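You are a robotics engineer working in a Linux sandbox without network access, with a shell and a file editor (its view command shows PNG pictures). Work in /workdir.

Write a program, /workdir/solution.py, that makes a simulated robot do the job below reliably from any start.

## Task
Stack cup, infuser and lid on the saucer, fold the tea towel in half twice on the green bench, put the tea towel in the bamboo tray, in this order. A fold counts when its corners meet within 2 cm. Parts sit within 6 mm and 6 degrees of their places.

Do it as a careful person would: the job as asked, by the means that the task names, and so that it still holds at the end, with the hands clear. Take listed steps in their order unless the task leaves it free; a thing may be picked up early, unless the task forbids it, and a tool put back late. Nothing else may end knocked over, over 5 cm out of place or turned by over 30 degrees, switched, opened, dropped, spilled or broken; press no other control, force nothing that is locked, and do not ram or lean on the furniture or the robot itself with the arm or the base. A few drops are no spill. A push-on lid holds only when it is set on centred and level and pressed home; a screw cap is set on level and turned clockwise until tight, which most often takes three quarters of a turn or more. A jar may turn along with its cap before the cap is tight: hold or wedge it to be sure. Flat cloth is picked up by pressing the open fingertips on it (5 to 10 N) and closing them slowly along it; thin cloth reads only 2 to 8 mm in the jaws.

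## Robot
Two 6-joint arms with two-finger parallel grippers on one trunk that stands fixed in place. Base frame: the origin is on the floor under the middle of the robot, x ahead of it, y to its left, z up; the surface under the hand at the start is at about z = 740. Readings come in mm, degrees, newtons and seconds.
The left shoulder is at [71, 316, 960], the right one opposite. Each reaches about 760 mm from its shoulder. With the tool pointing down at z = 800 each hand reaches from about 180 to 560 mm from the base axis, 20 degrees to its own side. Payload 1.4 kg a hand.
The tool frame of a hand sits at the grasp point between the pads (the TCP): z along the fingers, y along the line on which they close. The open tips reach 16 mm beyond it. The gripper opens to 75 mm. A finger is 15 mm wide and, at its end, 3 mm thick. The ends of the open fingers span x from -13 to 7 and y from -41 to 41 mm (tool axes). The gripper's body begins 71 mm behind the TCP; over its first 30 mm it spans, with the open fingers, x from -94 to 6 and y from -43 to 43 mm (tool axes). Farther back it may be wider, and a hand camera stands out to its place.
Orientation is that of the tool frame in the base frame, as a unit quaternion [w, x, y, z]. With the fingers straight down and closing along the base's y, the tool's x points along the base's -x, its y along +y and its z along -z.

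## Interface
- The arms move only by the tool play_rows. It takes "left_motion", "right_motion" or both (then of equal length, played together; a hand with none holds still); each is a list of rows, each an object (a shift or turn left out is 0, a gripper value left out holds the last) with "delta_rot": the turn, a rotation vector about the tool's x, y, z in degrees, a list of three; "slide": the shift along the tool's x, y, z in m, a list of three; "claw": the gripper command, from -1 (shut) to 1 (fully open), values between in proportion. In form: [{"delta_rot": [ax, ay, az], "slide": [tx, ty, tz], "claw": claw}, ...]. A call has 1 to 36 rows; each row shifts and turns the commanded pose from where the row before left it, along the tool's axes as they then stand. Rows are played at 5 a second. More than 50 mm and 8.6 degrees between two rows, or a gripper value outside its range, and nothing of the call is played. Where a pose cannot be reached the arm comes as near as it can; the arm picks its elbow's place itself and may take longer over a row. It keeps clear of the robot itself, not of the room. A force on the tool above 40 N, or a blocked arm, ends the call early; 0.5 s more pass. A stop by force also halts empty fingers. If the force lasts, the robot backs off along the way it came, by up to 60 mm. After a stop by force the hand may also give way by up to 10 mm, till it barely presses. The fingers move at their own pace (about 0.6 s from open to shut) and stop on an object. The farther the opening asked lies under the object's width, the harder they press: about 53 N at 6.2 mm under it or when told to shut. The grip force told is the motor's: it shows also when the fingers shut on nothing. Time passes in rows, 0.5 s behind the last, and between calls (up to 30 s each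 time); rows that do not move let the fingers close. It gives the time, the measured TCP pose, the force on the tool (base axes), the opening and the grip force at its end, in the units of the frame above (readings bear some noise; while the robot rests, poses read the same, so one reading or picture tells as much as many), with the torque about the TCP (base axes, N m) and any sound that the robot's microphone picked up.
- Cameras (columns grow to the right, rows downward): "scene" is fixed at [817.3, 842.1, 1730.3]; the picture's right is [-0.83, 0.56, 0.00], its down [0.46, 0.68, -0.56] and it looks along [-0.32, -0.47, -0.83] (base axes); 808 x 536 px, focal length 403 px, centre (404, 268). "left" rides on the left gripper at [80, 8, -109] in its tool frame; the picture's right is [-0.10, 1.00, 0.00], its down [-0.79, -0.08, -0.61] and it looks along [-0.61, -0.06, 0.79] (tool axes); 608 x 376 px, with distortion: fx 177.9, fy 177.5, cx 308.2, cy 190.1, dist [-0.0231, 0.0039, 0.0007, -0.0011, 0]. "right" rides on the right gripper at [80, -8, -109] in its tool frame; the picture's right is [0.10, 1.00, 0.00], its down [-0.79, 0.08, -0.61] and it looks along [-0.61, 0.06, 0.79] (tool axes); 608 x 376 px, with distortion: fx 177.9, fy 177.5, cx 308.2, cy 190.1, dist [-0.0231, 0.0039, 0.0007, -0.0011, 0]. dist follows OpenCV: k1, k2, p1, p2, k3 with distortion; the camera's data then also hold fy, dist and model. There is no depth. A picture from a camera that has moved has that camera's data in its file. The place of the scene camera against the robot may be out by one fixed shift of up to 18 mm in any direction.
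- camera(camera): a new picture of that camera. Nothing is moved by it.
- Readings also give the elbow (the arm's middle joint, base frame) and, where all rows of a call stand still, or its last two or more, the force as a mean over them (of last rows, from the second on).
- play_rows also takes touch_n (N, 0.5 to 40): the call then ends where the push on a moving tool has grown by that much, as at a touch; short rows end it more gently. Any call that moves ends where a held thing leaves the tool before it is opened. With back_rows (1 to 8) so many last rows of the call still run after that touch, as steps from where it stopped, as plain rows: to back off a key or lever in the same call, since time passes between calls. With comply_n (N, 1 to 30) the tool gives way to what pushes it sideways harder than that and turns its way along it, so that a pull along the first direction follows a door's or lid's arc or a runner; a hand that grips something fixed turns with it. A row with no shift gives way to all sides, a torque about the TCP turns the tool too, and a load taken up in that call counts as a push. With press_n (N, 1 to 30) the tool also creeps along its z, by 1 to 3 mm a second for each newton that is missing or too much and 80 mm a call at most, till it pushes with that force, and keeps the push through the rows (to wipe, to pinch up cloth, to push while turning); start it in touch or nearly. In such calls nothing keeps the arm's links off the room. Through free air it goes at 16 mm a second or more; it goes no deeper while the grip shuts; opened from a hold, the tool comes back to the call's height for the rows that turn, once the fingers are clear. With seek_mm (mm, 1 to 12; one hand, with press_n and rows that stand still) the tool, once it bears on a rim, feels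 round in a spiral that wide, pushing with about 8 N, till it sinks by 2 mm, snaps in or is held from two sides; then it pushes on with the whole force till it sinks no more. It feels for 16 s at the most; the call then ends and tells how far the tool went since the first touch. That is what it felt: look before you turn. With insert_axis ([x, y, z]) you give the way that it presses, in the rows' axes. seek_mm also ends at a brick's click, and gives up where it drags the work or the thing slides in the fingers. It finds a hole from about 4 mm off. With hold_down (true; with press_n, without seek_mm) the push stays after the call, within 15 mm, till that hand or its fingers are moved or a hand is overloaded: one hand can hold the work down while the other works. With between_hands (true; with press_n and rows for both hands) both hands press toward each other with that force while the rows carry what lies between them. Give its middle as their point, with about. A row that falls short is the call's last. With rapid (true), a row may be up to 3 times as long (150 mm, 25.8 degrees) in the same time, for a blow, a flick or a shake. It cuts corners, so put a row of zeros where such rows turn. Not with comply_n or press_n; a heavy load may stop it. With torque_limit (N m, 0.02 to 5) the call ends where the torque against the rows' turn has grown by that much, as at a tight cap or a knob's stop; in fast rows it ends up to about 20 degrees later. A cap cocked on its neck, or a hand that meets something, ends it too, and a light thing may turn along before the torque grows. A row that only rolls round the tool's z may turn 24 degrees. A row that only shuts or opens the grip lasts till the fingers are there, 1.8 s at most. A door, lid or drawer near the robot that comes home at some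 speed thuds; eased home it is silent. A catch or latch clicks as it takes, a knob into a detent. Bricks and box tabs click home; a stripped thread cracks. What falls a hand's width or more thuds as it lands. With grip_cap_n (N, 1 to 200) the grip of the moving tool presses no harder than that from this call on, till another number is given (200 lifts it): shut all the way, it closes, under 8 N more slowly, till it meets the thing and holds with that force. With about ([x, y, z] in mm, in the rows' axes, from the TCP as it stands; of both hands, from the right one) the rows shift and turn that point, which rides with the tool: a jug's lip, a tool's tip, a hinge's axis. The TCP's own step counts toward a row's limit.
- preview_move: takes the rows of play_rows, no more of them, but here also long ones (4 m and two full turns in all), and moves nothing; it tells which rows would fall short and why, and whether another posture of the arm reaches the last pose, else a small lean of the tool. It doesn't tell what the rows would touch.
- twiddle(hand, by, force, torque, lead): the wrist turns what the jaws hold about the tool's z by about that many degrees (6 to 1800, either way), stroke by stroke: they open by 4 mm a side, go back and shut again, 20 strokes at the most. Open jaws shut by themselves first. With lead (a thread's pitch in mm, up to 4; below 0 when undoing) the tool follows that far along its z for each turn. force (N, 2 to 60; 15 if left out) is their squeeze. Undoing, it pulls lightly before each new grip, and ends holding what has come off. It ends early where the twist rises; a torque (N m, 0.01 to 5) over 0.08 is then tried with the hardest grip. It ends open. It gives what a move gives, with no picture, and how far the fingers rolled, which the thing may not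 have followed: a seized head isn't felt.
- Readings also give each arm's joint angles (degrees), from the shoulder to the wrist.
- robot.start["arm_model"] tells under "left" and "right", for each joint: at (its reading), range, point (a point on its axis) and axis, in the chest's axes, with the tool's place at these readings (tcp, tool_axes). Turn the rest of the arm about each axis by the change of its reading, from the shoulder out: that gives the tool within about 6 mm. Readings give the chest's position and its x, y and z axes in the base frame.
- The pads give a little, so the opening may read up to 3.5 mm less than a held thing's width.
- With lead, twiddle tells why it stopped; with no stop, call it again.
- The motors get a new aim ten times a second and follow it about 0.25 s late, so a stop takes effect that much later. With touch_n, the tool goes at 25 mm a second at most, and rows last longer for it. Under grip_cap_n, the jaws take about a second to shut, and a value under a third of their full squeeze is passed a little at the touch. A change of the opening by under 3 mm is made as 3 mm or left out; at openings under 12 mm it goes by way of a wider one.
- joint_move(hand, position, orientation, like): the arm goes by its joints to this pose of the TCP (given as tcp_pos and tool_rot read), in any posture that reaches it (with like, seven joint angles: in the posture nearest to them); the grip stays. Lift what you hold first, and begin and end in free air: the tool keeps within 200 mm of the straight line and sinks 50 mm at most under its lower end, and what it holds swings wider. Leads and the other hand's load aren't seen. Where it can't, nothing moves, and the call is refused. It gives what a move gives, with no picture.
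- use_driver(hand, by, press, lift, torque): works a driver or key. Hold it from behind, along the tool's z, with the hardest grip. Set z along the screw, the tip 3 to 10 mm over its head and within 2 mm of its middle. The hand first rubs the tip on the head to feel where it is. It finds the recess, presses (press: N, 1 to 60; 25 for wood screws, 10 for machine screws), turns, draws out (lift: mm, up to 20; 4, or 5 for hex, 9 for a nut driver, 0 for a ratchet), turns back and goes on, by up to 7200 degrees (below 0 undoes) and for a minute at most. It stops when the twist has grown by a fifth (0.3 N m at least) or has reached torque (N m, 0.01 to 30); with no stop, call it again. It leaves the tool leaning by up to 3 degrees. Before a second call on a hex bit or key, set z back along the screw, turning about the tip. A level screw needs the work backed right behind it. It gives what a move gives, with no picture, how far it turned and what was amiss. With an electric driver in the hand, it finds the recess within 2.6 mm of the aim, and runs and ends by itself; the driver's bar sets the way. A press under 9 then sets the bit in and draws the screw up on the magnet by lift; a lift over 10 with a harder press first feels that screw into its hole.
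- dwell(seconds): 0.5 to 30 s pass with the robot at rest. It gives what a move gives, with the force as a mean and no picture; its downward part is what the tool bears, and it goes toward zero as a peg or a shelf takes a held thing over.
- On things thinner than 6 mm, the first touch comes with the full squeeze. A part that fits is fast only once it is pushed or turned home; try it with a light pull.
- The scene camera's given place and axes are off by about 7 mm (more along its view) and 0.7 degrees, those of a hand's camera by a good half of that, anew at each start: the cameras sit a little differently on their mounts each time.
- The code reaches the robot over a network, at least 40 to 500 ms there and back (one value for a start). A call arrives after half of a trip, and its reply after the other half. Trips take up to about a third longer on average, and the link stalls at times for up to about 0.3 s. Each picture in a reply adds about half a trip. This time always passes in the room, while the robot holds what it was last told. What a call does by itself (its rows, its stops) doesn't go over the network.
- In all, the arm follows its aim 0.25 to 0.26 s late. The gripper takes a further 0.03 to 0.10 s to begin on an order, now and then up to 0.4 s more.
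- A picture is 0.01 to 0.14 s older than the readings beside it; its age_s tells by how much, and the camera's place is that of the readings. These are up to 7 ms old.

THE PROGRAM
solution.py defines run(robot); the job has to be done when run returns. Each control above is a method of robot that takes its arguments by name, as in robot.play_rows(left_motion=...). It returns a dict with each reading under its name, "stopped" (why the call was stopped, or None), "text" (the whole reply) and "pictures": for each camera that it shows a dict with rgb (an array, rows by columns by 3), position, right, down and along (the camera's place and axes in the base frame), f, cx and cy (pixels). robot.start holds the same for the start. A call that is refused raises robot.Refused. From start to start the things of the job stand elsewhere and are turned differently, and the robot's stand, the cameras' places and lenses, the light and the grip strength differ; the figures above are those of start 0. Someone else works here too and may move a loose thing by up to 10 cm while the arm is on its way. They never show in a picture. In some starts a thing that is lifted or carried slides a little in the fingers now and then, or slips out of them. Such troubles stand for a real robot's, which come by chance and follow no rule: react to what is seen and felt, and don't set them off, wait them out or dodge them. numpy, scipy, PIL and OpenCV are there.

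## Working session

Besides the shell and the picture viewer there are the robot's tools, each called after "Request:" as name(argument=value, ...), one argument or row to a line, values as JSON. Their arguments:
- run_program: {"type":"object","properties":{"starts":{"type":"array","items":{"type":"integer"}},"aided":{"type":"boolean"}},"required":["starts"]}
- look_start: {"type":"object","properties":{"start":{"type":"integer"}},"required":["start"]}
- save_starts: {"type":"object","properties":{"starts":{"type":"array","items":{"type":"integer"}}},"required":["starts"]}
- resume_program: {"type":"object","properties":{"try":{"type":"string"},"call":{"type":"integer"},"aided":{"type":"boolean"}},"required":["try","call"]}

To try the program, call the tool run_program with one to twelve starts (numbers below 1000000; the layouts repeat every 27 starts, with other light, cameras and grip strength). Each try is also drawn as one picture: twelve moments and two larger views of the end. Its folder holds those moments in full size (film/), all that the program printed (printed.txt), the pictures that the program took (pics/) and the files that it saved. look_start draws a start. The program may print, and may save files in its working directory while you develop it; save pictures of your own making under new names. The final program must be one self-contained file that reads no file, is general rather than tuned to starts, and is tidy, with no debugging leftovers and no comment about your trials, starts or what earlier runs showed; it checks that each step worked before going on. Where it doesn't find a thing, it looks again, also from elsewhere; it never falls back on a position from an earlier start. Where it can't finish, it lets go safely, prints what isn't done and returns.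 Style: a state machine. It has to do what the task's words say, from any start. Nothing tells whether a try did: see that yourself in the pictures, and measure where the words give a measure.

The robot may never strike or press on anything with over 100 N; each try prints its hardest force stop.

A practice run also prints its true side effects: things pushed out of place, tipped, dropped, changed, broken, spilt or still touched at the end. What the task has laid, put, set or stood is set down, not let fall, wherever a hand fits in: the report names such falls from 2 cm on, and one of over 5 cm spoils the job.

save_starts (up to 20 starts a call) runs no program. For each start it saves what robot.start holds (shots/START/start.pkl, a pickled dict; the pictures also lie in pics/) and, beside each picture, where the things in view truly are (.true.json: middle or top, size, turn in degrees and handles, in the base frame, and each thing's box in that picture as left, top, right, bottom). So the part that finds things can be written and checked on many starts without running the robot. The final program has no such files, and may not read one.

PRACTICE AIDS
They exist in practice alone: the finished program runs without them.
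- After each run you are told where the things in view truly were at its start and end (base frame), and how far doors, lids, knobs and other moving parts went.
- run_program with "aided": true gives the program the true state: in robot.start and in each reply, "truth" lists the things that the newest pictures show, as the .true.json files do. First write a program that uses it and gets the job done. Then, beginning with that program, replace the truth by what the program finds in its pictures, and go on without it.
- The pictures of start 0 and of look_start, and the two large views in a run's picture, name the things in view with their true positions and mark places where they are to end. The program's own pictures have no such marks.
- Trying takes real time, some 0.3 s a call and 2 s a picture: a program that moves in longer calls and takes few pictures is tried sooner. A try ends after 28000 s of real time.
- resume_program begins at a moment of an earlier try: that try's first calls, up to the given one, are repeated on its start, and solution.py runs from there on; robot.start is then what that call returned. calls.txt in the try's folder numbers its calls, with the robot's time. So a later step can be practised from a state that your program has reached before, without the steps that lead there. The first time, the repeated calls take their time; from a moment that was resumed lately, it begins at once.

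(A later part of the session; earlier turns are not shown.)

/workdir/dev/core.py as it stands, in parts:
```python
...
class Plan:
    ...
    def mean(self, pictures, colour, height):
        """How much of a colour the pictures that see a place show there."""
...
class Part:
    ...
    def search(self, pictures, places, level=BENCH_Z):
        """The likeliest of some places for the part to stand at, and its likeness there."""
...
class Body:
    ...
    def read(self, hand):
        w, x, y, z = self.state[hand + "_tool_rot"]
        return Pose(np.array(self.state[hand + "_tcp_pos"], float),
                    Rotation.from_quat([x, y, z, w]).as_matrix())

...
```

View /tmp/a.png

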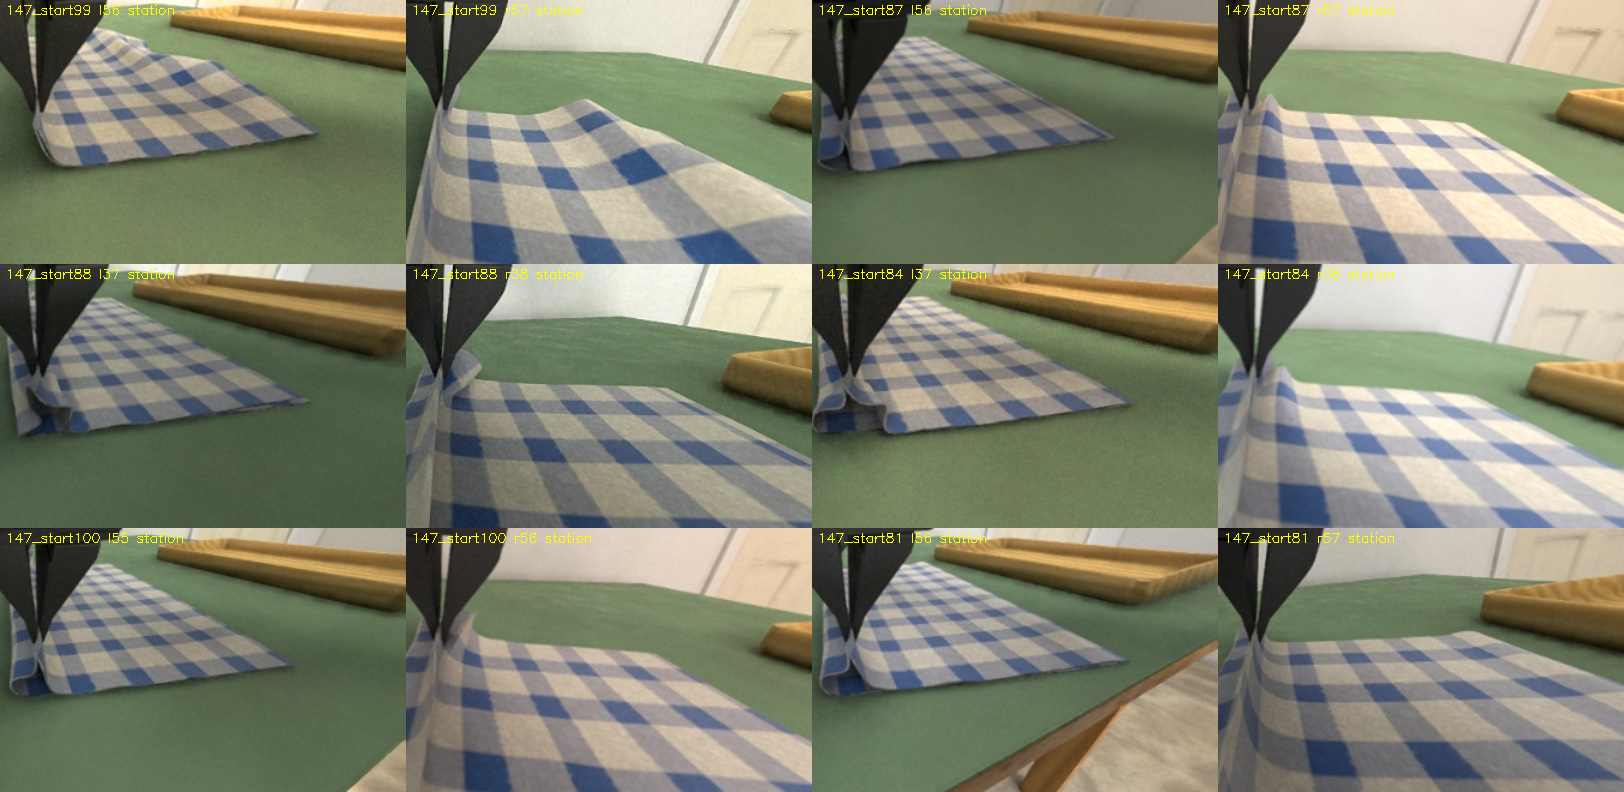

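```bash
cd /workdir; cat dev/hooks.py | head -70; cat > /tmp/p6.py <<'E'
import sys,glob,re,numpy as np
print('st   led0(l,r)  n | bottom edge before end (near,far) | top edge | heights L: 1 2 3 4  R: 1 2 3 4 | o | pressed z')
for run in sys.argv[1].split(','):
  for d in sorted(glob.glob(f'/workdir/runs/{run}_*')):
    N=open(d+'/notes.txt').read().split('\n');st=[];led=[];done=False
    for l in N:
        w=l.split()
        if len(w)<3: continue
        if w[2]=='pressed': pz=[eval(x)[2] for x in w[3:5]]
        if w[2]=='PINCHED': O=eval(w[4]);W=eval(w[3]);dr=float(w[5])
        if w[2]=='easing': a=np.radians(float(w[3]));way=np.array([np.cos(a),np.sin(a)]);end=np.array(eval(w[4]))[:2];st=[]
        if w[2] in('station','!station'): st.append([eval(x) for x in w[3:5]])
        if w[2]=='ledge': led.append([eval(x) for x in w[3:5]])
        m=re.search(r'HALF (\S+) (\S+) yaw (\S+) at (\S+)',l)
        if m and led and (w[2] in('!TUCKED','!FOUND')):
            H=[eval(x) for x in m.groups()];b=[(end-np.array(p[:2]))@way for p in H[3]]
            st=np.array(st);k=0 if run=='147' else 1
            print(d.split('runs/')[1][:13].ljust(13),*[f'{x:5.1f}' if x is not None else ' None' for x in led[0]],f'{len(led):2}','|',*[f'{x:4.0f}' for x in b],'|',*[f'{x-h[1]:4.0f}' for x,h in zip(b,H)],'|',*[f'{z-740:4.0f}' for z in st[k:k+4,0,2]],' ',*[f'{z-740:4.0f}' for z in st[k:k+4,1,2]],'|',*[f'{x:5.1f}' for x in O+pz+W],dr,'b',*[f'{(end-p[:2])@way:4.0f}' for p in st[k+1:k+3].mean(1)])
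            break
E
python3 /tmp/p6.py 145,146,147
```

```text
"""Development only: notes and truth."""
import numpy as np
CTX={}
def truth_corners(r):
    t=g=None
    for p in r.pics[::-1][:3]:
        T=p.get('truth')
        if not T: continue
        T={a['name']:a for a in (T['things'] if isinstance(T,dict) else T)}
        t=t or T.get('tea towel');g=g or T.get('green bench')
    if g: CTX['top']=np.array(g['top'],float)
    if t and 'top' in CTX: return r.body.calibration.bench.apply(np.array(t['own_corners'])-CTX['top']),t
    return None,None
def I(a): return str(np.round(np.asarray(a,float)).astype(int).tolist()).replace(' ','')
def fmt(a):
    if isinstance(a,(float,np.floating)): return f'{a:.2f}'
    if hasattr(a,'corners'): return f'{I(a.middle[:2])} yaw {a.yaw:.1f} d{I(a.depths)} w{I(a.widths)}'
    if isinstance(a,(np.ndarray,list,tuple)):
        try: return str(np.round(np.asarray(a,float),1).tolist()).replace(' ','')
        except Exception: return str(a)
    return str(a)
def state(r,o=None):
    C,t=truth_corners(r)
    if C is None: return ''
    n=np.linalg.norm;gap=max(n(a-b) for a in C for b in C)
    if gap<120: s=f'GAP {gap:.1f} {I((C-C.mean(0)))} at {I(C.mean(0))}'
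    elif n(C[0]-C[3])<120:
        e=C[2]-C[3]+C[1]-C[0];a=np.arctan2(e[1],e[0]);R=np.array([[np.cos(a),-np.sin(a),0],[np.sin(a),np.cos(a),0],[0,0,1]])
        s=f'HALF {I((C[0]-C[3])@R)} {I((C[1]-C[2])@R)} yaw {np.degrees(a):.1f} at {I(C[[3,2]])}'
    elif o is not None: s=f'err {I((o.corners-C)[:,:2])}'
    else: s=I(C)
    return f" || {s} top {t['top_z']}"
def pack(o):
    f=lambda k:('part',k.name) if hasattr(k,'seat') else k
    return {k:({f(a):b for a,b in v.items()} if isinstance(v,dict) else v) for k,v in vars(o).items() if k not in('body','stacker','folder','robot')}
def note(*a):
    r=CTX.get('rec');tag=str(a[0])
    if r is not None: r.tag=tag.lstrip('!')
    if r is not None and 'objects' in CTX:
        import copy;b,*rest=CTX['objects']
        r.states[len(r.log)]=copy.deepcopy((b.calibration.x,b.calibration.P,b.chroma,[pack(o) for o in rest]),{id(p):p for p in CTX.get('keep',())})
    if CTX.get('quiet'): return
    if r is None: return print(*map(fmt,a))
    line=' '.join([f"[{len(r.log)} {r.last['t']:.0f}]",*map(fmt,a)])
    if tag[0]=='!' and CTX.get('peek'):
        for c in CTX.get('also',{}).get(r.tag,[])+CTX['peek']: r.camera(camera=c)
        line+=state(r) if r.tag!='station' else ' '+str(np.round(truth_corners(r)[0],1).tolist()).replace(' ','')
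    elif tag in('towel','PINCHED'): line+=state(r,a[-1])
    open('notes.txt','a').write(line+'\n')
    if tag=='!FOUND' and a[1]==CTX.get('stop'): raise TimeoutError
    if tag.isupper() and not CTX.get('mute'): print(line if tag!='PINCHED' else ' '.join(line.split()[:5]))
st   led0(l,r)  n | bottom edge before end (near,far) | top edge | heights L: 1 2 3 4  R: 1 2 3 4 | o | pressed z
145_start136    1.2   1.8  6 |  211  214 |  209  206 |  226  218  226  195    228  215  224  198 |   7.3 -14.4   2.3   3.9   2.5   2.2 39.96 b  183  220
145_start140    0.3   0.5  8 |  211  206 |  203  197 |  229  221  222  193    234  221  219  195 |   4.9   0.3   3.8   2.4   2.0   1.7 39.56 b  187  222
145_start143    1.1   2.0  7 |  214  208 |  209  200 |  227  217  226  195    229  217  224  199 |   4.1  -3.1   3.6   2.3   2.0   2.2 41.75 b  183  220
145_start145    1.3   2.1  7 |  218  208 |  211  202 |  225  217  227  195    230  217  224  198 |   3.8   0.3   3.6   2.9   2.4   2.2 36.93 b  183  220
145_start152    0.8   1.6  7 |  213  207 |  207  200 |  231  222  220  194    233  221  218  195 |   5.4  -0.6   3.6   2.7   2.4   1.9 37.33 b  187  222
145_start158    2.2   4.5  2 |  229  225 |  222  218 |  225  219  214  189    227  219  208  195 |  -1.2  -3.4   2.6   2.9   2.2   1.8 38.84 b  188  216
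145_start163   27.3  -8.4  1 |  144  208 |  192  198 |  227  217  226  194    228  216  223  198 |   1.7 -26.9  -0.7   5.0   2.2   2.6 26.51 b  183  220
145_start172    0.8   2.1  5 |  219  217 |  214  209 |  225  218  215  186    228  218  211  191 |   4.5  -1.8   3.0   2.6   2.2   2.0 39.95 b  187  218
145_start175    1.1   2.1  6 |  218  216 |  212  208 |  227  217  215  188    229  217  211  190 |   1.8  -0.4   2.0   2.7   1.9   2.5 38.07 b  188  218
145_start180    1.2   2.1  4 |  223  216 |  217  210 |  228  217  214  188    227  218  210  192 |   3.1  -1.9   3.7   3.4   1.9   2.2 39.94 b  188  218
145_start181   -2.5   2.1  9 |  203  210 |  201  201 |  234  220  221  193    236  221  218  196 |   4.8  -1.9   3.8   2.6   2.0   2.3 38.52 b  187  221
145_start188   -0.1  -2.0  9 |  209  202 |  203  195 |  232  221  222  193    235  223  217  196 |   8.8  -9.1   2.7   2.9   1.9   2.2 37.97 b  187  222
146_start54    -1.1   1.1  9 |  211  206 |  206  196 |  220  222  192  151    219  219  195  150 |   7.1  -6.1   4.9   1.3   2.0   2.0 38.5 b  219  203
146_start55    -1.0  -3.5  9 |  210  207 |  200  198 |  220  222  192  150    219  219  194  152 |   4.6   1.2   3.4   3.1   2.2   2.2 40.91 b  220  202
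146_start57     1.4  10.8  1 |  215  214 |  218  197 |  217  223  190  150    221  219  195  151 |   9.2  -5.3   3.6   4.3   2.6   2.2 41.61 b  219  202
146_start58    -3.6  -2.4  9 |  207  204 |  202  197 |  219  223  192  150    219  218  195  151 |   3.1  -7.2   3.7   2.9   1.8   1.8 43.46 b  221  202
146_start60     1.4   0.0  9 |  210  204 |  204  197 |  219  222  191  151    219  220  194  150 |   3.4  -0.9   3.8   3.0   2.0   1.7 39.92 b  219  203
146_start64     1.1   2.4  9 |  208  207 |  202  198 |  216  224  191  150    218  220  196  150 |   4.2  -1.7   3.6   2.7   2.2   2.2 43.04 b  220  202
146_start67     1.1   2.6  8 |  211  208 |  203  201 |  219  222  195  148    216  219  196  149 |   2.3  -3.9   2.5   3.3   2.3   2.5 40.04 b  219  203
146_start69    -2.0  -3.7 10 |  206  206 |  196  197 |  220  222  192  152    218  220  194  151 |   6.1  -6.4   4.2   1.5   2.2   2.5 40.03 b  220  202
146_start72     0.6  -2.0  9 |  209  204 |  201  198 |  220  222  194  151    219  220  195  150 |   1.3  -2.2   2.3   3.0   2.5   2.3 41.93 b  218  204
146_start76    -0.7   1.9  9 |  215  209 |  206  202 |  218  223  191  151    218  219  196  151 |   8.9  -8.5   3.8   0.9   1.9   2.2 41.3 b  220  202
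146_start77     1.5   3.8  5 |  222  216 |  216  210 |  219  225  190  149    218  219  195  150 |   8.5  -6.2   3.4   2.9   1.9   2.4 37.58 b  219  203
146_start78    -2.4   1.7 11 |  207  196 |  196  192 |  219  222  192  150    217  221  195  150 |   5.3  -1.9   3.9   3.1   1.9   2.2 41.57 b  220  202
147_start100    1.2   3.3  9 |  209  206 |  202  199 |  229  219  223  191    232  219  220  196 |   4.8  -0.7   4.4   3.3   1.9   2.4 39.99 b  185  220
147_start104    0.7   1.5  7 |  211  214 |  209  205 |  231  217  223  190    232  218  219  196 |   4.3  -8.1   2.3   3.1   1.8   2.2 39.36 b  185  218
147_start57    -2.2  -3.2  9 |  210  209 |  201  197 |  227  220  222  192    231  220  218  195 |   4.7  -0.5   3.5   3.3   1.9   2.2 40.43 b  185  220
147_start81    -2.2  -4.1  9 |  208  204 |  202  194 |  228  220  222  191    230  219  218  194 |   1.9  -2.1   4.9   3.1   1.9   1.9 37.24 b  185  221
147_start82     1.3   2.4 10 |  210  202 |  200  195 |  228  219  222  192    232  218  220  194 |   3.6  -1.3   3.5   3.0   2.2   1.9 39.15 b  185  220
147_start83    -1.8  None  8 |  211  211 |  204  201 |  229  219  224  191    231  218  219  196 |   1.9  -2.1   4.2   2.8   2.6   2.6 40.23 b  185  221
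147_start84     1.1   4.4 11 |  203  210 |  197  201 |  228  220  223  191    230  219  220  195 |   8.3  -5.2   2.6   4.3   2.4   2.0 43.83 b  185  220
147_start87     5.3  10.5  1 |  216  212 |  209  199 |  230  220  224  191    234  215  219  195 |   2.2   1.1   4.2   2.7   2.4   2.2 40.15 b  185  221
147_start88     1.7   9.1  1 |  215  211 |  212  199 |  228  218  223  193    229  219  221  196 |   9.0 -10.8   3.2   1.2   2.0   2.0 40.21 b  185  220
147_start89    -3.0  -3.2  9 |  211  205 |  203  196 |  227  219  223  193    230  219  221  193 |   2.6  -3.4   3.7   2.2   2.2   2.2 39.76 b  185  220
147_start94     1.1   1.5  9 |  207  205 |  201  196 |  228  218  223  192    232  218  220  196 |   0.2  -2.6   1.5   3.3   2.5   2.3 41.92 b  184  221
147_start99     9.4  15.2  1 |  186  196 |  217  204 |  229  219  224  191    233  218  220  195 |   3.3  -0.9   2.8   2.4   2.6   1.9 39.23 b  185  219
```

```bash
cd /workdir; cat > /tmp/p7.py <<'E'
import sys,glob,re,numpy as np
print('per station: bottom near,far (before,z) | top near,far (before,z)')
for run in sys.argv[1].split(','):
  for d in sorted(glob.glob(f'/workdir/runs/{run}_*')):
    N=open(d+'/notes.txt').read().split('\n');out=[]
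    for l in N:
        w=l.split()
        if len(w)<3: continue
        if w[2]=='easing':
            if out: break
            a=np.radians(float(w[3]));way=np.array([np.cos(a),np.sin(a)]);end=np.array(eval(w[4]))[:2]
        if w[2]=='!station' and len(w)>5:
            C=np.array(eval(w[5]));H=np.array([eval(x) for x in w[3:5]]).mean(0)
            f=lambda p:f'{(end-p[:2])@way:3.0f}/{p[2]-740:<2.0f}'
            out.append(f'[{(end-H[:2])@way:3.0f}] '+' '.join(f(C[k]) for k in (3,2,0,1)))
    print(d.split('runs/')[1][:13].ljust(13),' | '.join(out[k] for k in eval(sys.argv[2]) if k<len(out)))
E
python3 /tmp/p7.py 145,146 "(0,1,2,3,4)"
```

```text
per station: bottom near,far (before,z) | top near,far (before,z)
145_start136  [235] 231/23 224/13 235/57 235/46 | [201] 210/1  214/1  194/27 202/26 | [183] 211/1  214/1  185/19 187/11 | [220] 210/1  212/1  229/29 235/21 | [200] 210/1  215/1  213/1  218/1 
145_start140  [234] 233/24 223/10 236/59 226/42 | [207] 209/1  198/1  196/31 197/32 | [187] 211/1  200/1  192/23 189/18 | [222] 212/1  200/1  233/24 237/17 | [203] 214/1  204/2  218/1  206/2 
145_start143  [235] 230/21 224/17 235/57 233/50 | [200] 212/1  203/1  196/28 194/27 | [183] 213/1  202/1  186/18 181/16 | [220] 214/1  203/1  234/29 229/22 | [200] 214/1  206/1  216/1  206/3 
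145_start145  [235] 237/22 226/12 240/57 234/44 | [201] 218/1  200/1  199/24 194/30 | [183] 220/1  202/1  193/17 181/15 | [220] 221/1  202/1  237/28 245/22 | [200] 221/1  207/1  219/3  208/1 
145_start152  [233] 234/24 221/14 236/60 228/47 | [206] 214/1  205/1  202/32 197/31 | [187] 213/1  205/1  190/23 185/19 | [222] 213/1  204/1  216/21 209/15 | [204] 215/1  206/1  218/1  210/1 
145_start158  [233] 235/17 226/9  237/56 237/42 | [207] 226/1  225/1  206/28 208/23 | [188] 227/1  221/1  198/20 199/15 | [216] 230/1  220/1  230/17 230/5  | [203] 230/1  224/1  233/1  219/3 
145_start163  [234] 192/44 219/12 216/43 228/47 | [202] 152/15 210/1  170/11 190/27 | [183] 139/2  205/1  166/1  175/15 | [220] 208/15 204/1  223/15 248/21 | [200] 194/1  209/1  199/1  219/1 
145_start172  [234] 235/23 222/15 238/59 237/48 | [206] 216/1  214/1  198/26 205/27 | [187] 217/1  216/1  191/19 196/17 | [218] 219/1  215/1  229/17 230/9  | [201] 220/1  218/1  224/1  221/1 
145_start175  [233] 232/22 225/16 235/58 236/49 | [206] 221/1  214/1  209/30 201/27 | [188] 219/1  215/1  194/19 190/15 | [218] 222/1  214/1  231/15 237/8  | [201] 221/1  216/1  224/1  220/1 
145_start180  [234] 235/19 225/17 239/56 232/50 | [206] 226/1  213/1  208/30 196/25 | [188] 224/1  214/1  196/17 193/17 | [218] 226/1  212/1  219/16 217/7  | [202] 224/1  214/1  227/2  218/1 
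145_start181  [232] 229/18 226/14 237/55 233/47 | [207] 206/1  178/2  205/35 192/35 | [187] 199/1  211/1  180/20 198/19 | [221] 200/1  210/1  230/23 243/16 | [204] 201/1  213/1  220/1  215/1 
145_start188  [234] 236/19 225/10 241/56 230/43 | [207] 210/1  185/1  201/34 188/34 | [187] 209/1  193/1  187/23 200/22 | [222] 212/1  194/1  244/25 238/14 | [204] 215/1  199/1  222/1  220/1 
146_start54   
146_start55   
146_start57   
146_start58   
146_start60   
146_start64   
146_start67   
146_start69   
146_start72   
146_start76   
146_start77   
146_start78   
```

```bash
cd /workdir; cat /tmp/p2.py | head -40; python3 /tmp/p2.py 144,145,146,147 | cut -c1-220; python3 /tmp/p3.py 147 | cut -c1-200
```

```text
import sys,glob,re,numpy as np
for run in sys.argv[1].split(','):
  for d in sorted(glob.glob(f'/workdir/runs/{run}_*')):
    try: N=open(d+'/notes.txt').read().split('\n')
    except: continue
    half=None;cor=None;pr=None;out=[];led=None
    for l in N:
        w=l.split()
        if len(w)<3: continue
        if w[2]=='ledge': led=w[3:5]
        if w[2]=='!FOUND' and w[3]=='1':
            m=re.search(r'HALF (\S+) (\S+)',l);half=m.groups() if m else None
        if w[2]=='pressed': pr=w[-1]
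        if w[2]=='corner': cor=(w[3],*(w[6:9:2] if len(w)>8 else ('','')))
        if w[2]=='!EMPTY': out.append('EMPTY')
        if w[2]=='PINCHED' and half:
            m=re.search(r'HALF (\S+) (\S+)',l);dd=re.search(r' d\[\S+',l).group(0)
            out.append(f"{half[0]}{half[1]} L{led} off/M/F/z {'/'.join(cor)} w{w[3]} o{w[4]}{dd} -> {m.group(1)+m.group(2) if m else ''}")
        if w[2]=='!FOUND' and w[3]=='2':
            m=re.search(r'GAP (\S+) (\S+)',l);out.append('GAP '+(m.group(1) if m else 'BAD'));break
    print(d[14:].replace('_start','.'),' | '.join(out).replace("'",''))
144.162 [2,8,2][0,10,2] L[5.89, 7.56] off/M/F/z -0.55/-0.17/9.90 w[4.6,3.8] o[-8.0,10.1] d[296,290] -> [-2,8,1][6,12,1] | GAP 13.4
144.163 
144.166 [0,7,2][-1,8,2] L[4.07, 7.09] off/M/F/z -0.21/-0.18/10.20 w[2.8,5.5] o[4.2,1.5] d[296,295] -> [-1,8,2][2,9,2] | GAP 14.7
144.170 [3,6,2][0,6,2] L[3.83, 4.49] off/M/F/z 0.70/-0.09/2.80 w[4.3,3.6] o[3.8,0.3] d[295,290] -> [-1,6,1][5,9,1] | GAP 11.2
144.171 [3,6,2][1,7,1] L[4.07, 5.86] off/M/F/z 0.35/-0.26/12.80 w[3.8,4.4] o[0.9,-1.2] d[294,287] -> [-2,7,1][5,9,1] | GAP 12.0
144.172 [1,5,2][0,8,2] L[3.38, 4.79] off/M/F/z -0.30/-0.04/11.90 w[4.2,3.3] o[-4.2,9.1] d[295,289] -> [-2,5,1][3,9,1] | GAP 19.3
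144.175 EMPTY | [2,38,2][2,41,1] L[1.49, 7.14] off/M/F/z -0.73/-0.23/12.20 w[4.2,3.6] o[-0.1,24.6] d[295,289] -> [-13,41,1][10,43,0] | [-12,41,0][10,43,0] L[1.49, 7.14] off/M/F/z -0.80/-0.25/13.70 w[3.2,7.4] o[1.5,29.1] 
144.180 
144.181 [-2,9,1][-4,5,2] L[5.23, 3.01] off/M/F/z 0.74/-0.18/11.30 w[3.8,3.1] o[-0.8,6.8] d[295,288] -> [-2,8,1][0,7,2] | GAP 18.1
144.183 [-4,11,2][-6,6,2] L[7.68, 5.67] off/M/F/z -0.23/-0.14/12.20 w[3.2,4.1] o[-2.3,13.1] d[292,292] -> [-2,9,1][-5,6,2] | GAP 18.9
144.185 [0,10,2][-1,14,2] L[7.00, 18.13] off/M/F/z 0.75/-0.14/11.40 w[2.9,2.9] o[9.0,-1.3] d[299,289] -> [-6,12,2][2,14,2] | GAP 17.8
144.188 [0,9,2][-2,8,2] L[6.02, 5.76] off/M/F/z -0.98/-0.04/10.20 w[3.5,4.3] o[-6.7,10.6] d[294,295] -> [-5,9,1][0,9,2] | GAP 14.5
145.136 
145.140 
145.143 
145.145 
145.152 
145.158 
145.163 
145.172 
145.175 
145.180 
145.181 
145.188 
146.54 [3,5,2][2,10,1] L[2.11, 5.95] off/M/F/z 0.04/-0.17/11.50 w[4.0,4.6] o[-9.1,12.6] d[296,289] -> [-2,6,1][5,10,1] | GAP 19.2
146.55 [0,10,2][-2,9,2] L[7.39, 6.02] off/M/F/z 0.48/-0.00/2.50 w[4.0,3.4] o[-1.0,4.9] d[296,290] -> [-2,10,1][3,10,1] | GAP 13.2
146.57 [4,-3,1][1,17,3] L[1.37, 10.84] off/M/F/z 0.61/-0.19/10.00 w[3.3,2.6] o[-0.2,-0.0] d[316,284] -> [14,-6,1][-15,2,3] | GAP BAD
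146.58 [2,5,2][2,7,1] L[2.16, 5.71] off/M/F/z -0.77/0.17/4.10 w[0.0,2.0] o[-28.0,-7.0] d[294,317] -> [1,4,2][1,8,2] | [1,6,2][1,8,2] L[2.16, 5.71] off/M/F/z 0.62/0.00/0.80 w[2.8,2.8] o[-1.4,-1.7] d[297,289] -> [-1,5,2][2
146.60 [0,6,2][-1,7,2] L[3.83, 5.06] off/M/F/z -0.94/-0.20/11.10 w[3.6,4.2] o[-4.6,11.0] d[295,290] -> [-2,6,1][1,7,1] | GAP 18.4
146.64 [2,6,2][1,9,2] L[4.38, 8.40] off/M/F/z 0.25/0.02/12.60 w[4.1,4.8] o[-5.4,9.6] d[294,288] -> [-2,7,1][3,12,2] | GAP 16.7
146.67 [1,8,2][-1,7,2] L[6.24, 7.08] off/M/F/z -0.98/-0.18/13.50 w[4.2,4.9] o[-1.1,9.3] d[295,289] -> [-3,9,1][1,9,2] | GAP 14.5
146.69 [1,10,2][-2,9,2] L[6.59, 7.37] off/M/F/z -0.17/-0.09/5.10 w[2.5,2.8] o[3.3,-1.7] d[299,288] -> [-1,10,1][5,13,1] | GAP 17.6
146.72 [0,8,2][-2,6,2] L[4.96, 4.31] off/M/F/z -0.00/-0.20/11.50 w[2.9,3.4] o[18.4,-6.3] d[298,292] -> [-1,8,1][1,7,2] | GAP 13.8
146.76 [-3,9,1][-3,7,2] L[5.15, 4.46] off/M/F/z -0.28/0.11/11.00 w[3.8,3.0] o[2.6,3.4] d[293,286] -> [-2,9,1][0,7,2] | GAP 14.9
146.77 [-4,6,1][-4,6,2] L[4.11, 4.08] off/M/F/z 0.42/-0.37/11.60 w[3.8,2.4] o[7.9,11.8] d[302,287] -> [17,-3,1][-2,6,2] | GAP BAD
146.78 [-5,11,2][-6,4,2] L[6.55, 3.28] off/M/F/z 0.34/0.09/11.70 w[3.5,4.5] o[7.6,0.6] d[295,294] -> [-8,11,2][-5,5,2] | GAP 14.7
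147.100 [-1,7,1][-4,7,2] L[4.56, 5.80] off/M/F/z 0.40/-0.15/10.90 w[4.3,4.6] o[-2.8,6.1] d[297,290] -> [-2,7,1][-1,7,2] | GAP 15.4
147.104 [2,2,2][-1,9,2] L[1.77, 7.90] off/M/F/z 0.52/-0.22/9.20 w[1.6,3.4] o[-12.5,-10.1] d[298,295] -> [0,7,2][6,11,1] | GAP 25.6
147.57 
147.81 [4,6,2][2,10,1] L[4.39, 6.80] off/M/F/z -0.49/-0.02/11.60 w[2.8,6.2] o[-2.0,6.5] d[299,291] -> [-3,9,1][4,11,1] | GAP 20.3
147.82 [-1,10,2][-3,7,2] L[6.77, 7.30] off/M/F/z 0.81/-0.15/7.70 w[4.1,4.4] o[6.1,-1.3] d[298,289] -> [0,9,2][1,9,2] | GAP 12.4
147.83 [3,7,2][-1,10,2] L[5.82, 7.11] off/M/F/z -0.37/0.11/10.60 w[2.9,3.2] o[-2.7,4.0] d[295,291] -> [-2,9,1][6,13,1] | GAP 16.6
147.84 EMPTY | [-3,6,1][-4,9,2] L[4.17, 8.23] off/M/F/z -0.78/-0.15/9.60 w[2.7,3.1] o[-5.8,9.4] d[299,297] -> [-2,6,1][8,14,1] | GAP 12.4
147.87 [-3,6,1][-4,9,2] L[4.32, 6.44] off/M/F/z -0.87/-0.00/9.80 w[3.8,4.1] o[2.2,7.8] d[290,294] -> [-3,6,1][-2,9,2]
147.88 [-2,8,1][-5,6,2] L[4.70, 5.22] off/M/F/z 0.14/0.31/11.30 w[4.3,4.3] o[8.2,-0.4] d[292,294] -> [-7,10,2][-2,7,2] | GAP 14.7
147.89 [0,8,2][0,9,2] L[5.37, 7.21] off/M/F/z -0.62/0.14/8.50 w[4.0,4.8] o[0.6,-1.4] d[298,292] -> [-6,9,1][3,10,1] | GAP 13.4
147.94 [3,6,2][0,9,2] L[4.65, 7.16] off/M/F/z 0.30/-0.12/11.30 w[4.4,3.5] o[-3.3,2.0] d[294,288] -> [-1,9,1][4,11,2] | GAP 15.0
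147.99 EMPTY | [-9,-33,2][-5,10,2] L[12.07, 14.90] off/M/F/z -0.44/-0.23/11.60 w[2.6,2.6] o[-3.6,13.3] d[310,295] -> [-12,-33,1][5,34,1] | GAP 63.0
  gap   x03   x12   x23   y03   y12   y23    oL    oR    wL    wR    hL    hR    hx    pN    pF   PxN   PxF  dyaw  yaw1  yaw2   top    st
 12.4  -8.0  -3.0   1.0   8.0   5.0  -1.0   6.1  -1.3   4.1   4.4   3.7   4.1  -1.0  10.0   7.0   0.0   1.0  -0.4 -21.0   0.4   755  82.0
 12.4  -7.0   1.0   1.0   7.0   4.0  -1.0  -5.8   9.4   2.7   3.1   2.7   2.7  -3.0   6.0   9.0  -2.0   8.0   2.7 -17.1   3.8   760  84.0
 13.4 -10.0  -5.0   1.0   4.0   2.0  -3.0   0.6  -1.4   4.0   4.8   3.5   4.8   0.0   8.0   9.0  -6.0   3.0   0.6 -26.8  -0.3   756  89.0
 14.7 -10.0  -7.0   2.0   4.0   3.0  -4.0   8.2  -0.4   4.3   4.3   3.9   4.3  -2.0   8.0   6.0  -7.0  -2.0  -0.1 -14.8   1.5   767  88.0
 15.0  -5.0  -1.0   3.0  10.0   6.0  -2.0  -3.3   2.0   4.4   3.5   3.7   3.0   3.0   6.0   9.0  -1.0   4.0   1.1 -15.4  -1.2   762  94.0
 15.4 -12.0  -5.0   2.0   3.0   3.0  -3.0  -2.8   6.1   4.3   4.6   3.8   4.6  -1.0   7.0   7.0  -2.0  -1.0   1.6 -15.4   0.5   755   100
 16.6 -11.0  -7.0   1.0  10.0   6.0  -2.0  -2.7   4.0   2.9   3.2   1.9   3.2   3.0   7.0  10.0  -2.0   6.0   1.0 -15.7   3.8   770  83.0
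 20.3 -18.0  -6.0   2.0   4.0   6.0  -3.0  -2.0   6.5   2.8   6.2   2.5   6.2   4.0   6.0  10.0  -3.0   4.0   1.5 -15.0   0.1   765  81.0
gap x03:-0.82 x12:-0.55 x23:0.39 y12:0.49 y23:-0.45 wL:-0.36 wR:0.57 hL:-0.46 hR:0.59 hx:0.77 pN:-0.49 pF:0.45 yaw1:0.51 top:0.55
x03 gap:-0.82 x12:0.67 y03:0.58 y23:0.50 wL:0.40 wR:-0.80 hL:0.38 hR:-0.85 hx:-0.40
x12 gap:-0.55 x03:0.67 y03:0.38 y23:0.73 oL:-0.44 wR:-0.47 hR:-0.58 PxN:0.51 PxF:0.49 dyaw:0.47 top:-0.43
x23 gap:0.39 y23:-0.38 wL:0.45 hL:0.40 hx:0.38 pN:-0.45 yaw1:0.56 yaw2:-0.59 st:0.55
[ 1.500e+01 -1.010e+01 -4.100e+00  1.600e+00  6.200e+00  4.400e+00
 -2.400e+00 -2.000e-01  3.100e+00  3.700e+00  4.300e+00  3.200e+00
  4.100e+00  4.000e-01  7.200e+00  8.400e+00 -2.900e+00  2.900e+00
  1.000e+00 -1.770e+01  1.100e+00  7.612e+02  8.760e+01]
```

```bash
cd /workdir; cat src/e_body.py
```

```text
# ---------------------------------------------------------------------------- moving and looking

ROW_TIME = 0.2
ROWS_PER_CALL = 36
JOINT_SPEED = 55.0


class Trouble(Exception):
    """A step did not go as planned."""


class Block(namedtuple("Block", "middle half rounding top")):
    """Something to keep clear of: a box with rounded sides that reaches up to a height."""

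    def gaps(self, some):
        aside = norm(np.maximum(abs(some[:, :2] - self.middle[:2]) - self.half, 0)) - self.rounding
        above = some[:, 2] - self.top
        outside = np.hypot(np.maximum(aside, 0), np.maximum(above, 0))
        return outside + np.minimum(np.maximum(aside, above), 0) - some[:, 3]


BENCH_BLOCK = Block(np.zeros(2), 5000.0, 0.0, BENCH_Z)
TRUNK_BLOCKS = [Block(BEAM.mean(0), np.ptp(BEAM, axis=0)[:2] / 2, 0.0, BEAM[:, 2].max()),
                *(Block(SHOULDER[hand], 0.0, 52.0, 1000.0) for hand in HANDS)]


def room_for(hand, pose, opening, blocks, fingers=True):
    """How far the hand and its wrist keep from the trunk and from these blocks."""
    some = balls(hand, pose, opening)[0 if fingers else 2 * len(FINGER_BALLS):TOOL_BALLS + 3]
    return min(block.gaps(some).min() for block in blocks + TRUNK_BLOCKS)


def swing(hand, start, goal, arch, count):
    """Poses on the way from start to goal by the joints, with the arm raised midway by arch."""
    q0, q1 = inverse(hand, start)[0], inverse(hand, goal)[0]
    path = []
    for t in np.linspace(0, 1, count + 1)[1:-1]:
        lift = arch * np.sin(np.pi * t) ** 0.7 * np.array([0, -1, 0, 0.5, 0, 0])
        q = np.clip(q0 + (q1 - q0) * t + lift, JOINT_LOW + 3, JOINT_HIGH - 3)
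        path.append(forward(hand, q)[0])
    return path + [goal]


def claw(opening):
    return float(np.clip(2 * opening / FULL_OPENING - 1, -1, 1))


def row(start, end, opening=None):
    """The row that leads from one pose to the next."""
    step = start.inverse() @ end
    grip = {} if opening is None else {"claw": claw(opening)}
    return {"slide": (step.p / 1000).tolist(), "delta_rot": turn_of(step.R).tolist(), **grip}


def camera_pose(data):
    u, _, v = np.linalg.svd(np.c_[data["right"], data["down"], data["along"]])
    return Pose(np.array(data["position"], float), u @ v)


class Body:
    """Both arms and all cameras, spoken to in the corrected frame."""

    def __init__(self, robot):
        self.robot, self.state = robot, robot.start
        self.chroma = {}
        pictures = robot.start["pictures"]
        scene = Picture(pictures["scene"], camera_pose(pictures["scene"]))
        scene.hide_beam()
        self.calibration = Calibration(find_bench(scene))
        for name in ("scene",) + HANDS:
            self.develop(name, pictures[name])

    def read(self, hand):
        w, x, y, z = self.state[hand + "_tool_rot"]
        return Pose(np.array(self.state[hand + "_tcp_pos"], float),
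                    Rotation.from_quat([x, y, z, w]).as_matrix())

    def pose(self, hand):
        return self.calibration.true_pose(hand, self.read(hand))

    def opening(self, hand):
        return self.state[hand + "_width"]

    def reaches(self, hand, pose, spare=17.0):
        return in_reach(hand, pose, spare - 25) and in_reach(
            hand, self.calibration.read_pose(hand, pose), spare)

    def look(self, name):
        return self.develop(name, self.robot.camera(camera=name)["pictures"][name])

    def develop(self, name, data):
        """Make a Picture of a camera's data, and learn from it where that camera is."""
        calibration, read = self.calibration, camera_pose(data)
        if name != "scene":
            read = Pose(self.read(name).p, read.R @ CAMERA_MOUNT[name].R.T)
        pose = calibration.camera(name, read)(calibration.x[calibration.PART[name]])
        picture = Picture(data, pose, self.chroma.get(name))
        self.chroma[name] = picture.bench_chroma
        if name != "scene":
            if self.opening(name) > FULL_OPENING - 2 and not calibration.knows_mount(name):
                calibration.fit_fingers(name, picture, self.opening(name))
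            picture.hide_hand(calibration.mount(name), self.opening(name))
        picture.hide_beam()
        for hand in HANDS:
            if hand != name:
                picture.hide_balls(balls(hand, self.pose(hand), self.opening(hand)))
        calibration.fit_bench(name, read, picture)
        if name != "scene" and calibration.belied_by(picture):
            note("forget", name)
            calibration.forget(name)
            calibration.fit_bench(name, read, picture)
        return picture

    def play(self, rows, **options):
        """Play rows of equal length for one hand or both. Returns why they stopped early."""
        for first in range(0, len(next(iter(rows.values()))), ROWS_PER_CALL):
            motions = {hand + "_motion": some[first:first + ROWS_PER_CALL]
                       for hand, some in rows.items()}
            self.state = self.robot.play_rows(**motions, **options)
            if self.state["stopped"]:
                return self.state["stopped"]
            if "out of reach" in self.state["text"]:
                return "out of reach"
        return None

    def rest(self, seconds):
        self.state = self.robot.dwell(seconds=seconds)

    def reads(self, paths):
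        """The paths as the arms would read them, each from where its hand stands."""
        return {hand: [self.read(hand)] + [self.calibration.read_pose(hand, pose) for pose in path]
                for hand, path in paths.items()}

    def can(self, paths):
        """Whether the robot would get through these waypoints without meeting itself."""
        motions = {hand + "_motion": [row(a, b) for a, b in zip(poses, poses[1:])]
                   for hand, poses in self.reads(paths).items()}
        return "fall short" not in self.robot.preview_move(**motions)["text"]

    def move(self, paths, speed=200.0, spin=38.0, opening=None, **options):
        """Lead the hands through their waypoints, in step with each other."""
        reads = self.reads(paths)
        twists = {hand: np.array([a.twist_to(b) for a, b in zip(poses, poses[1:])])
                  for hand, poses in reads.items()}
        seconds = 1e-3
        for hand, poses in reads.items():
            joints = np.diff([inverse(hand, pose)[0] for pose in poses], axis=0)
            seconds = np.maximum(seconds, np.max([norm(twists[hand][:, :3]) / speed,
                                                  norm(twists[hand][:, 3:]) / spin,
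                                                  abs(joints).max(1) / JOINT_SPEED], axis=0))
        clock = np.r_[0, np.cumsum(seconds)]
        ticks = np.linspace(0, clock[-1], 1 + int(np.ceil(clock[-1] / ROW_TIME)))
        progress = np.interp(ticks, clock, np.arange(len(clock)))
        legs = np.minimum(progress.astype(int), len(seconds) - 1)
        rows = {}
        for hand, poses in reads.items():
            steps = [poses[k].nudged((t - k) * twists[hand][k]) for t, k in zip(progress, legs)]
            rows[hand] = [row(a, b, opening) for a, b in zip(steps, steps[1:])]
        return self.play(rows, **options)

    def lead(self, paths, **options):
        """Move, and take an early stop for trouble."""
        stopped = self.move(paths, **options)
        if stopped:
            raise Trouble(f"the arm stopped ({stopped})")

    def settle(self, goals, tolerance=1.0, tries=3):
        """Work off what sag and friction have left between the hands and their goals."""
        for _ in range(tries):
            off = {hand: [goal] for hand, goal in goals.items()
                   if norm(self.pose(hand).p - goal.p) > tolerance}
            if not off or self.move(off, speed=60.0):
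                return

    def way_for(self, goals, blocks):
        """Swings to these goals, in an arch that is as high as it has to be; None if there is none."""
        for arch in (0, 6, 12, 20, 30, 42):
            paths = {hand: swing(hand, self.pose(hand), goal, arch, 12)
                     for hand, goal in goals.items()}
            rooms = [[room_for(hand, pose, self.opening(hand), blocks + [BENCH_BLOCK])
                      for pose in [self.pose(hand)] + path] for hand, path in paths.items()]
            clear = all(min(room) >= min(25, room[0] - 2, room[-1] - 2) for room in rooms)
            if clear and self.can(paths):
                return paths
        return None

    def travel(self, goals, blocks, opening=None):
        """Swing empty hands to their goals: together if they can, else one after the other."""
        for hands in [list(goals)] + [[hand] for hand in goals if len(goals) > 1]:
            paths = self.way_for({hand: goals[hand] for hand in hands}, blocks)
            if paths:
                self.lead(paths, opening=opening)
                rest = {hand: goal for hand, goal in goals.items() if hand not in hands}
                return rest and self.travel(rest, blocks, opening)
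        raise Trouble("no free way for the arm")

    def step(self, shifts, speed=150.0):
        """Shift the hands, drawing them in where an arm would else come to be stretched out."""
        paths = {}
        for hand, shift in shifts.items():
            pose = self.pose(hand).shifted(shift)
            beyond = inverse(hand, self.calibration.read_pose(hand, pose))[1] + 10
            paths[hand] = [pose.shifted(-max(0, beyond) * towards(bearing(hand, pose.p)))]
        return self.move(paths, speed)

    def withdraw(self, hands=HANDS):
        """Take the hands up and to their own sides."""
        for aside, up in ((0, 45), (50, 70)) if hands else ():
            self.step({hand: [0, aside * SIDE[hand], up] for hand in hands})

    def grip(self, hands, opening, pace=12.0, **options):
        """Open or shut the fingers by so many mm a row."""
        for _ in range(5):
            count = max(2, int(max(abs(self.opening(hand) - opening) for hand in hands) / pace))
            rows = {hand: [{"claw": claw(width), "delta_rot": [0, 0, 0.02 * (-1) ** k]} for k, width
                           in enumerate(np.linspace(self.opening(hand), opening, count + 1)[1:])]
                    + [{}] * 2 for hand in hands}
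            if not self.play(rows, **options):
                return
```

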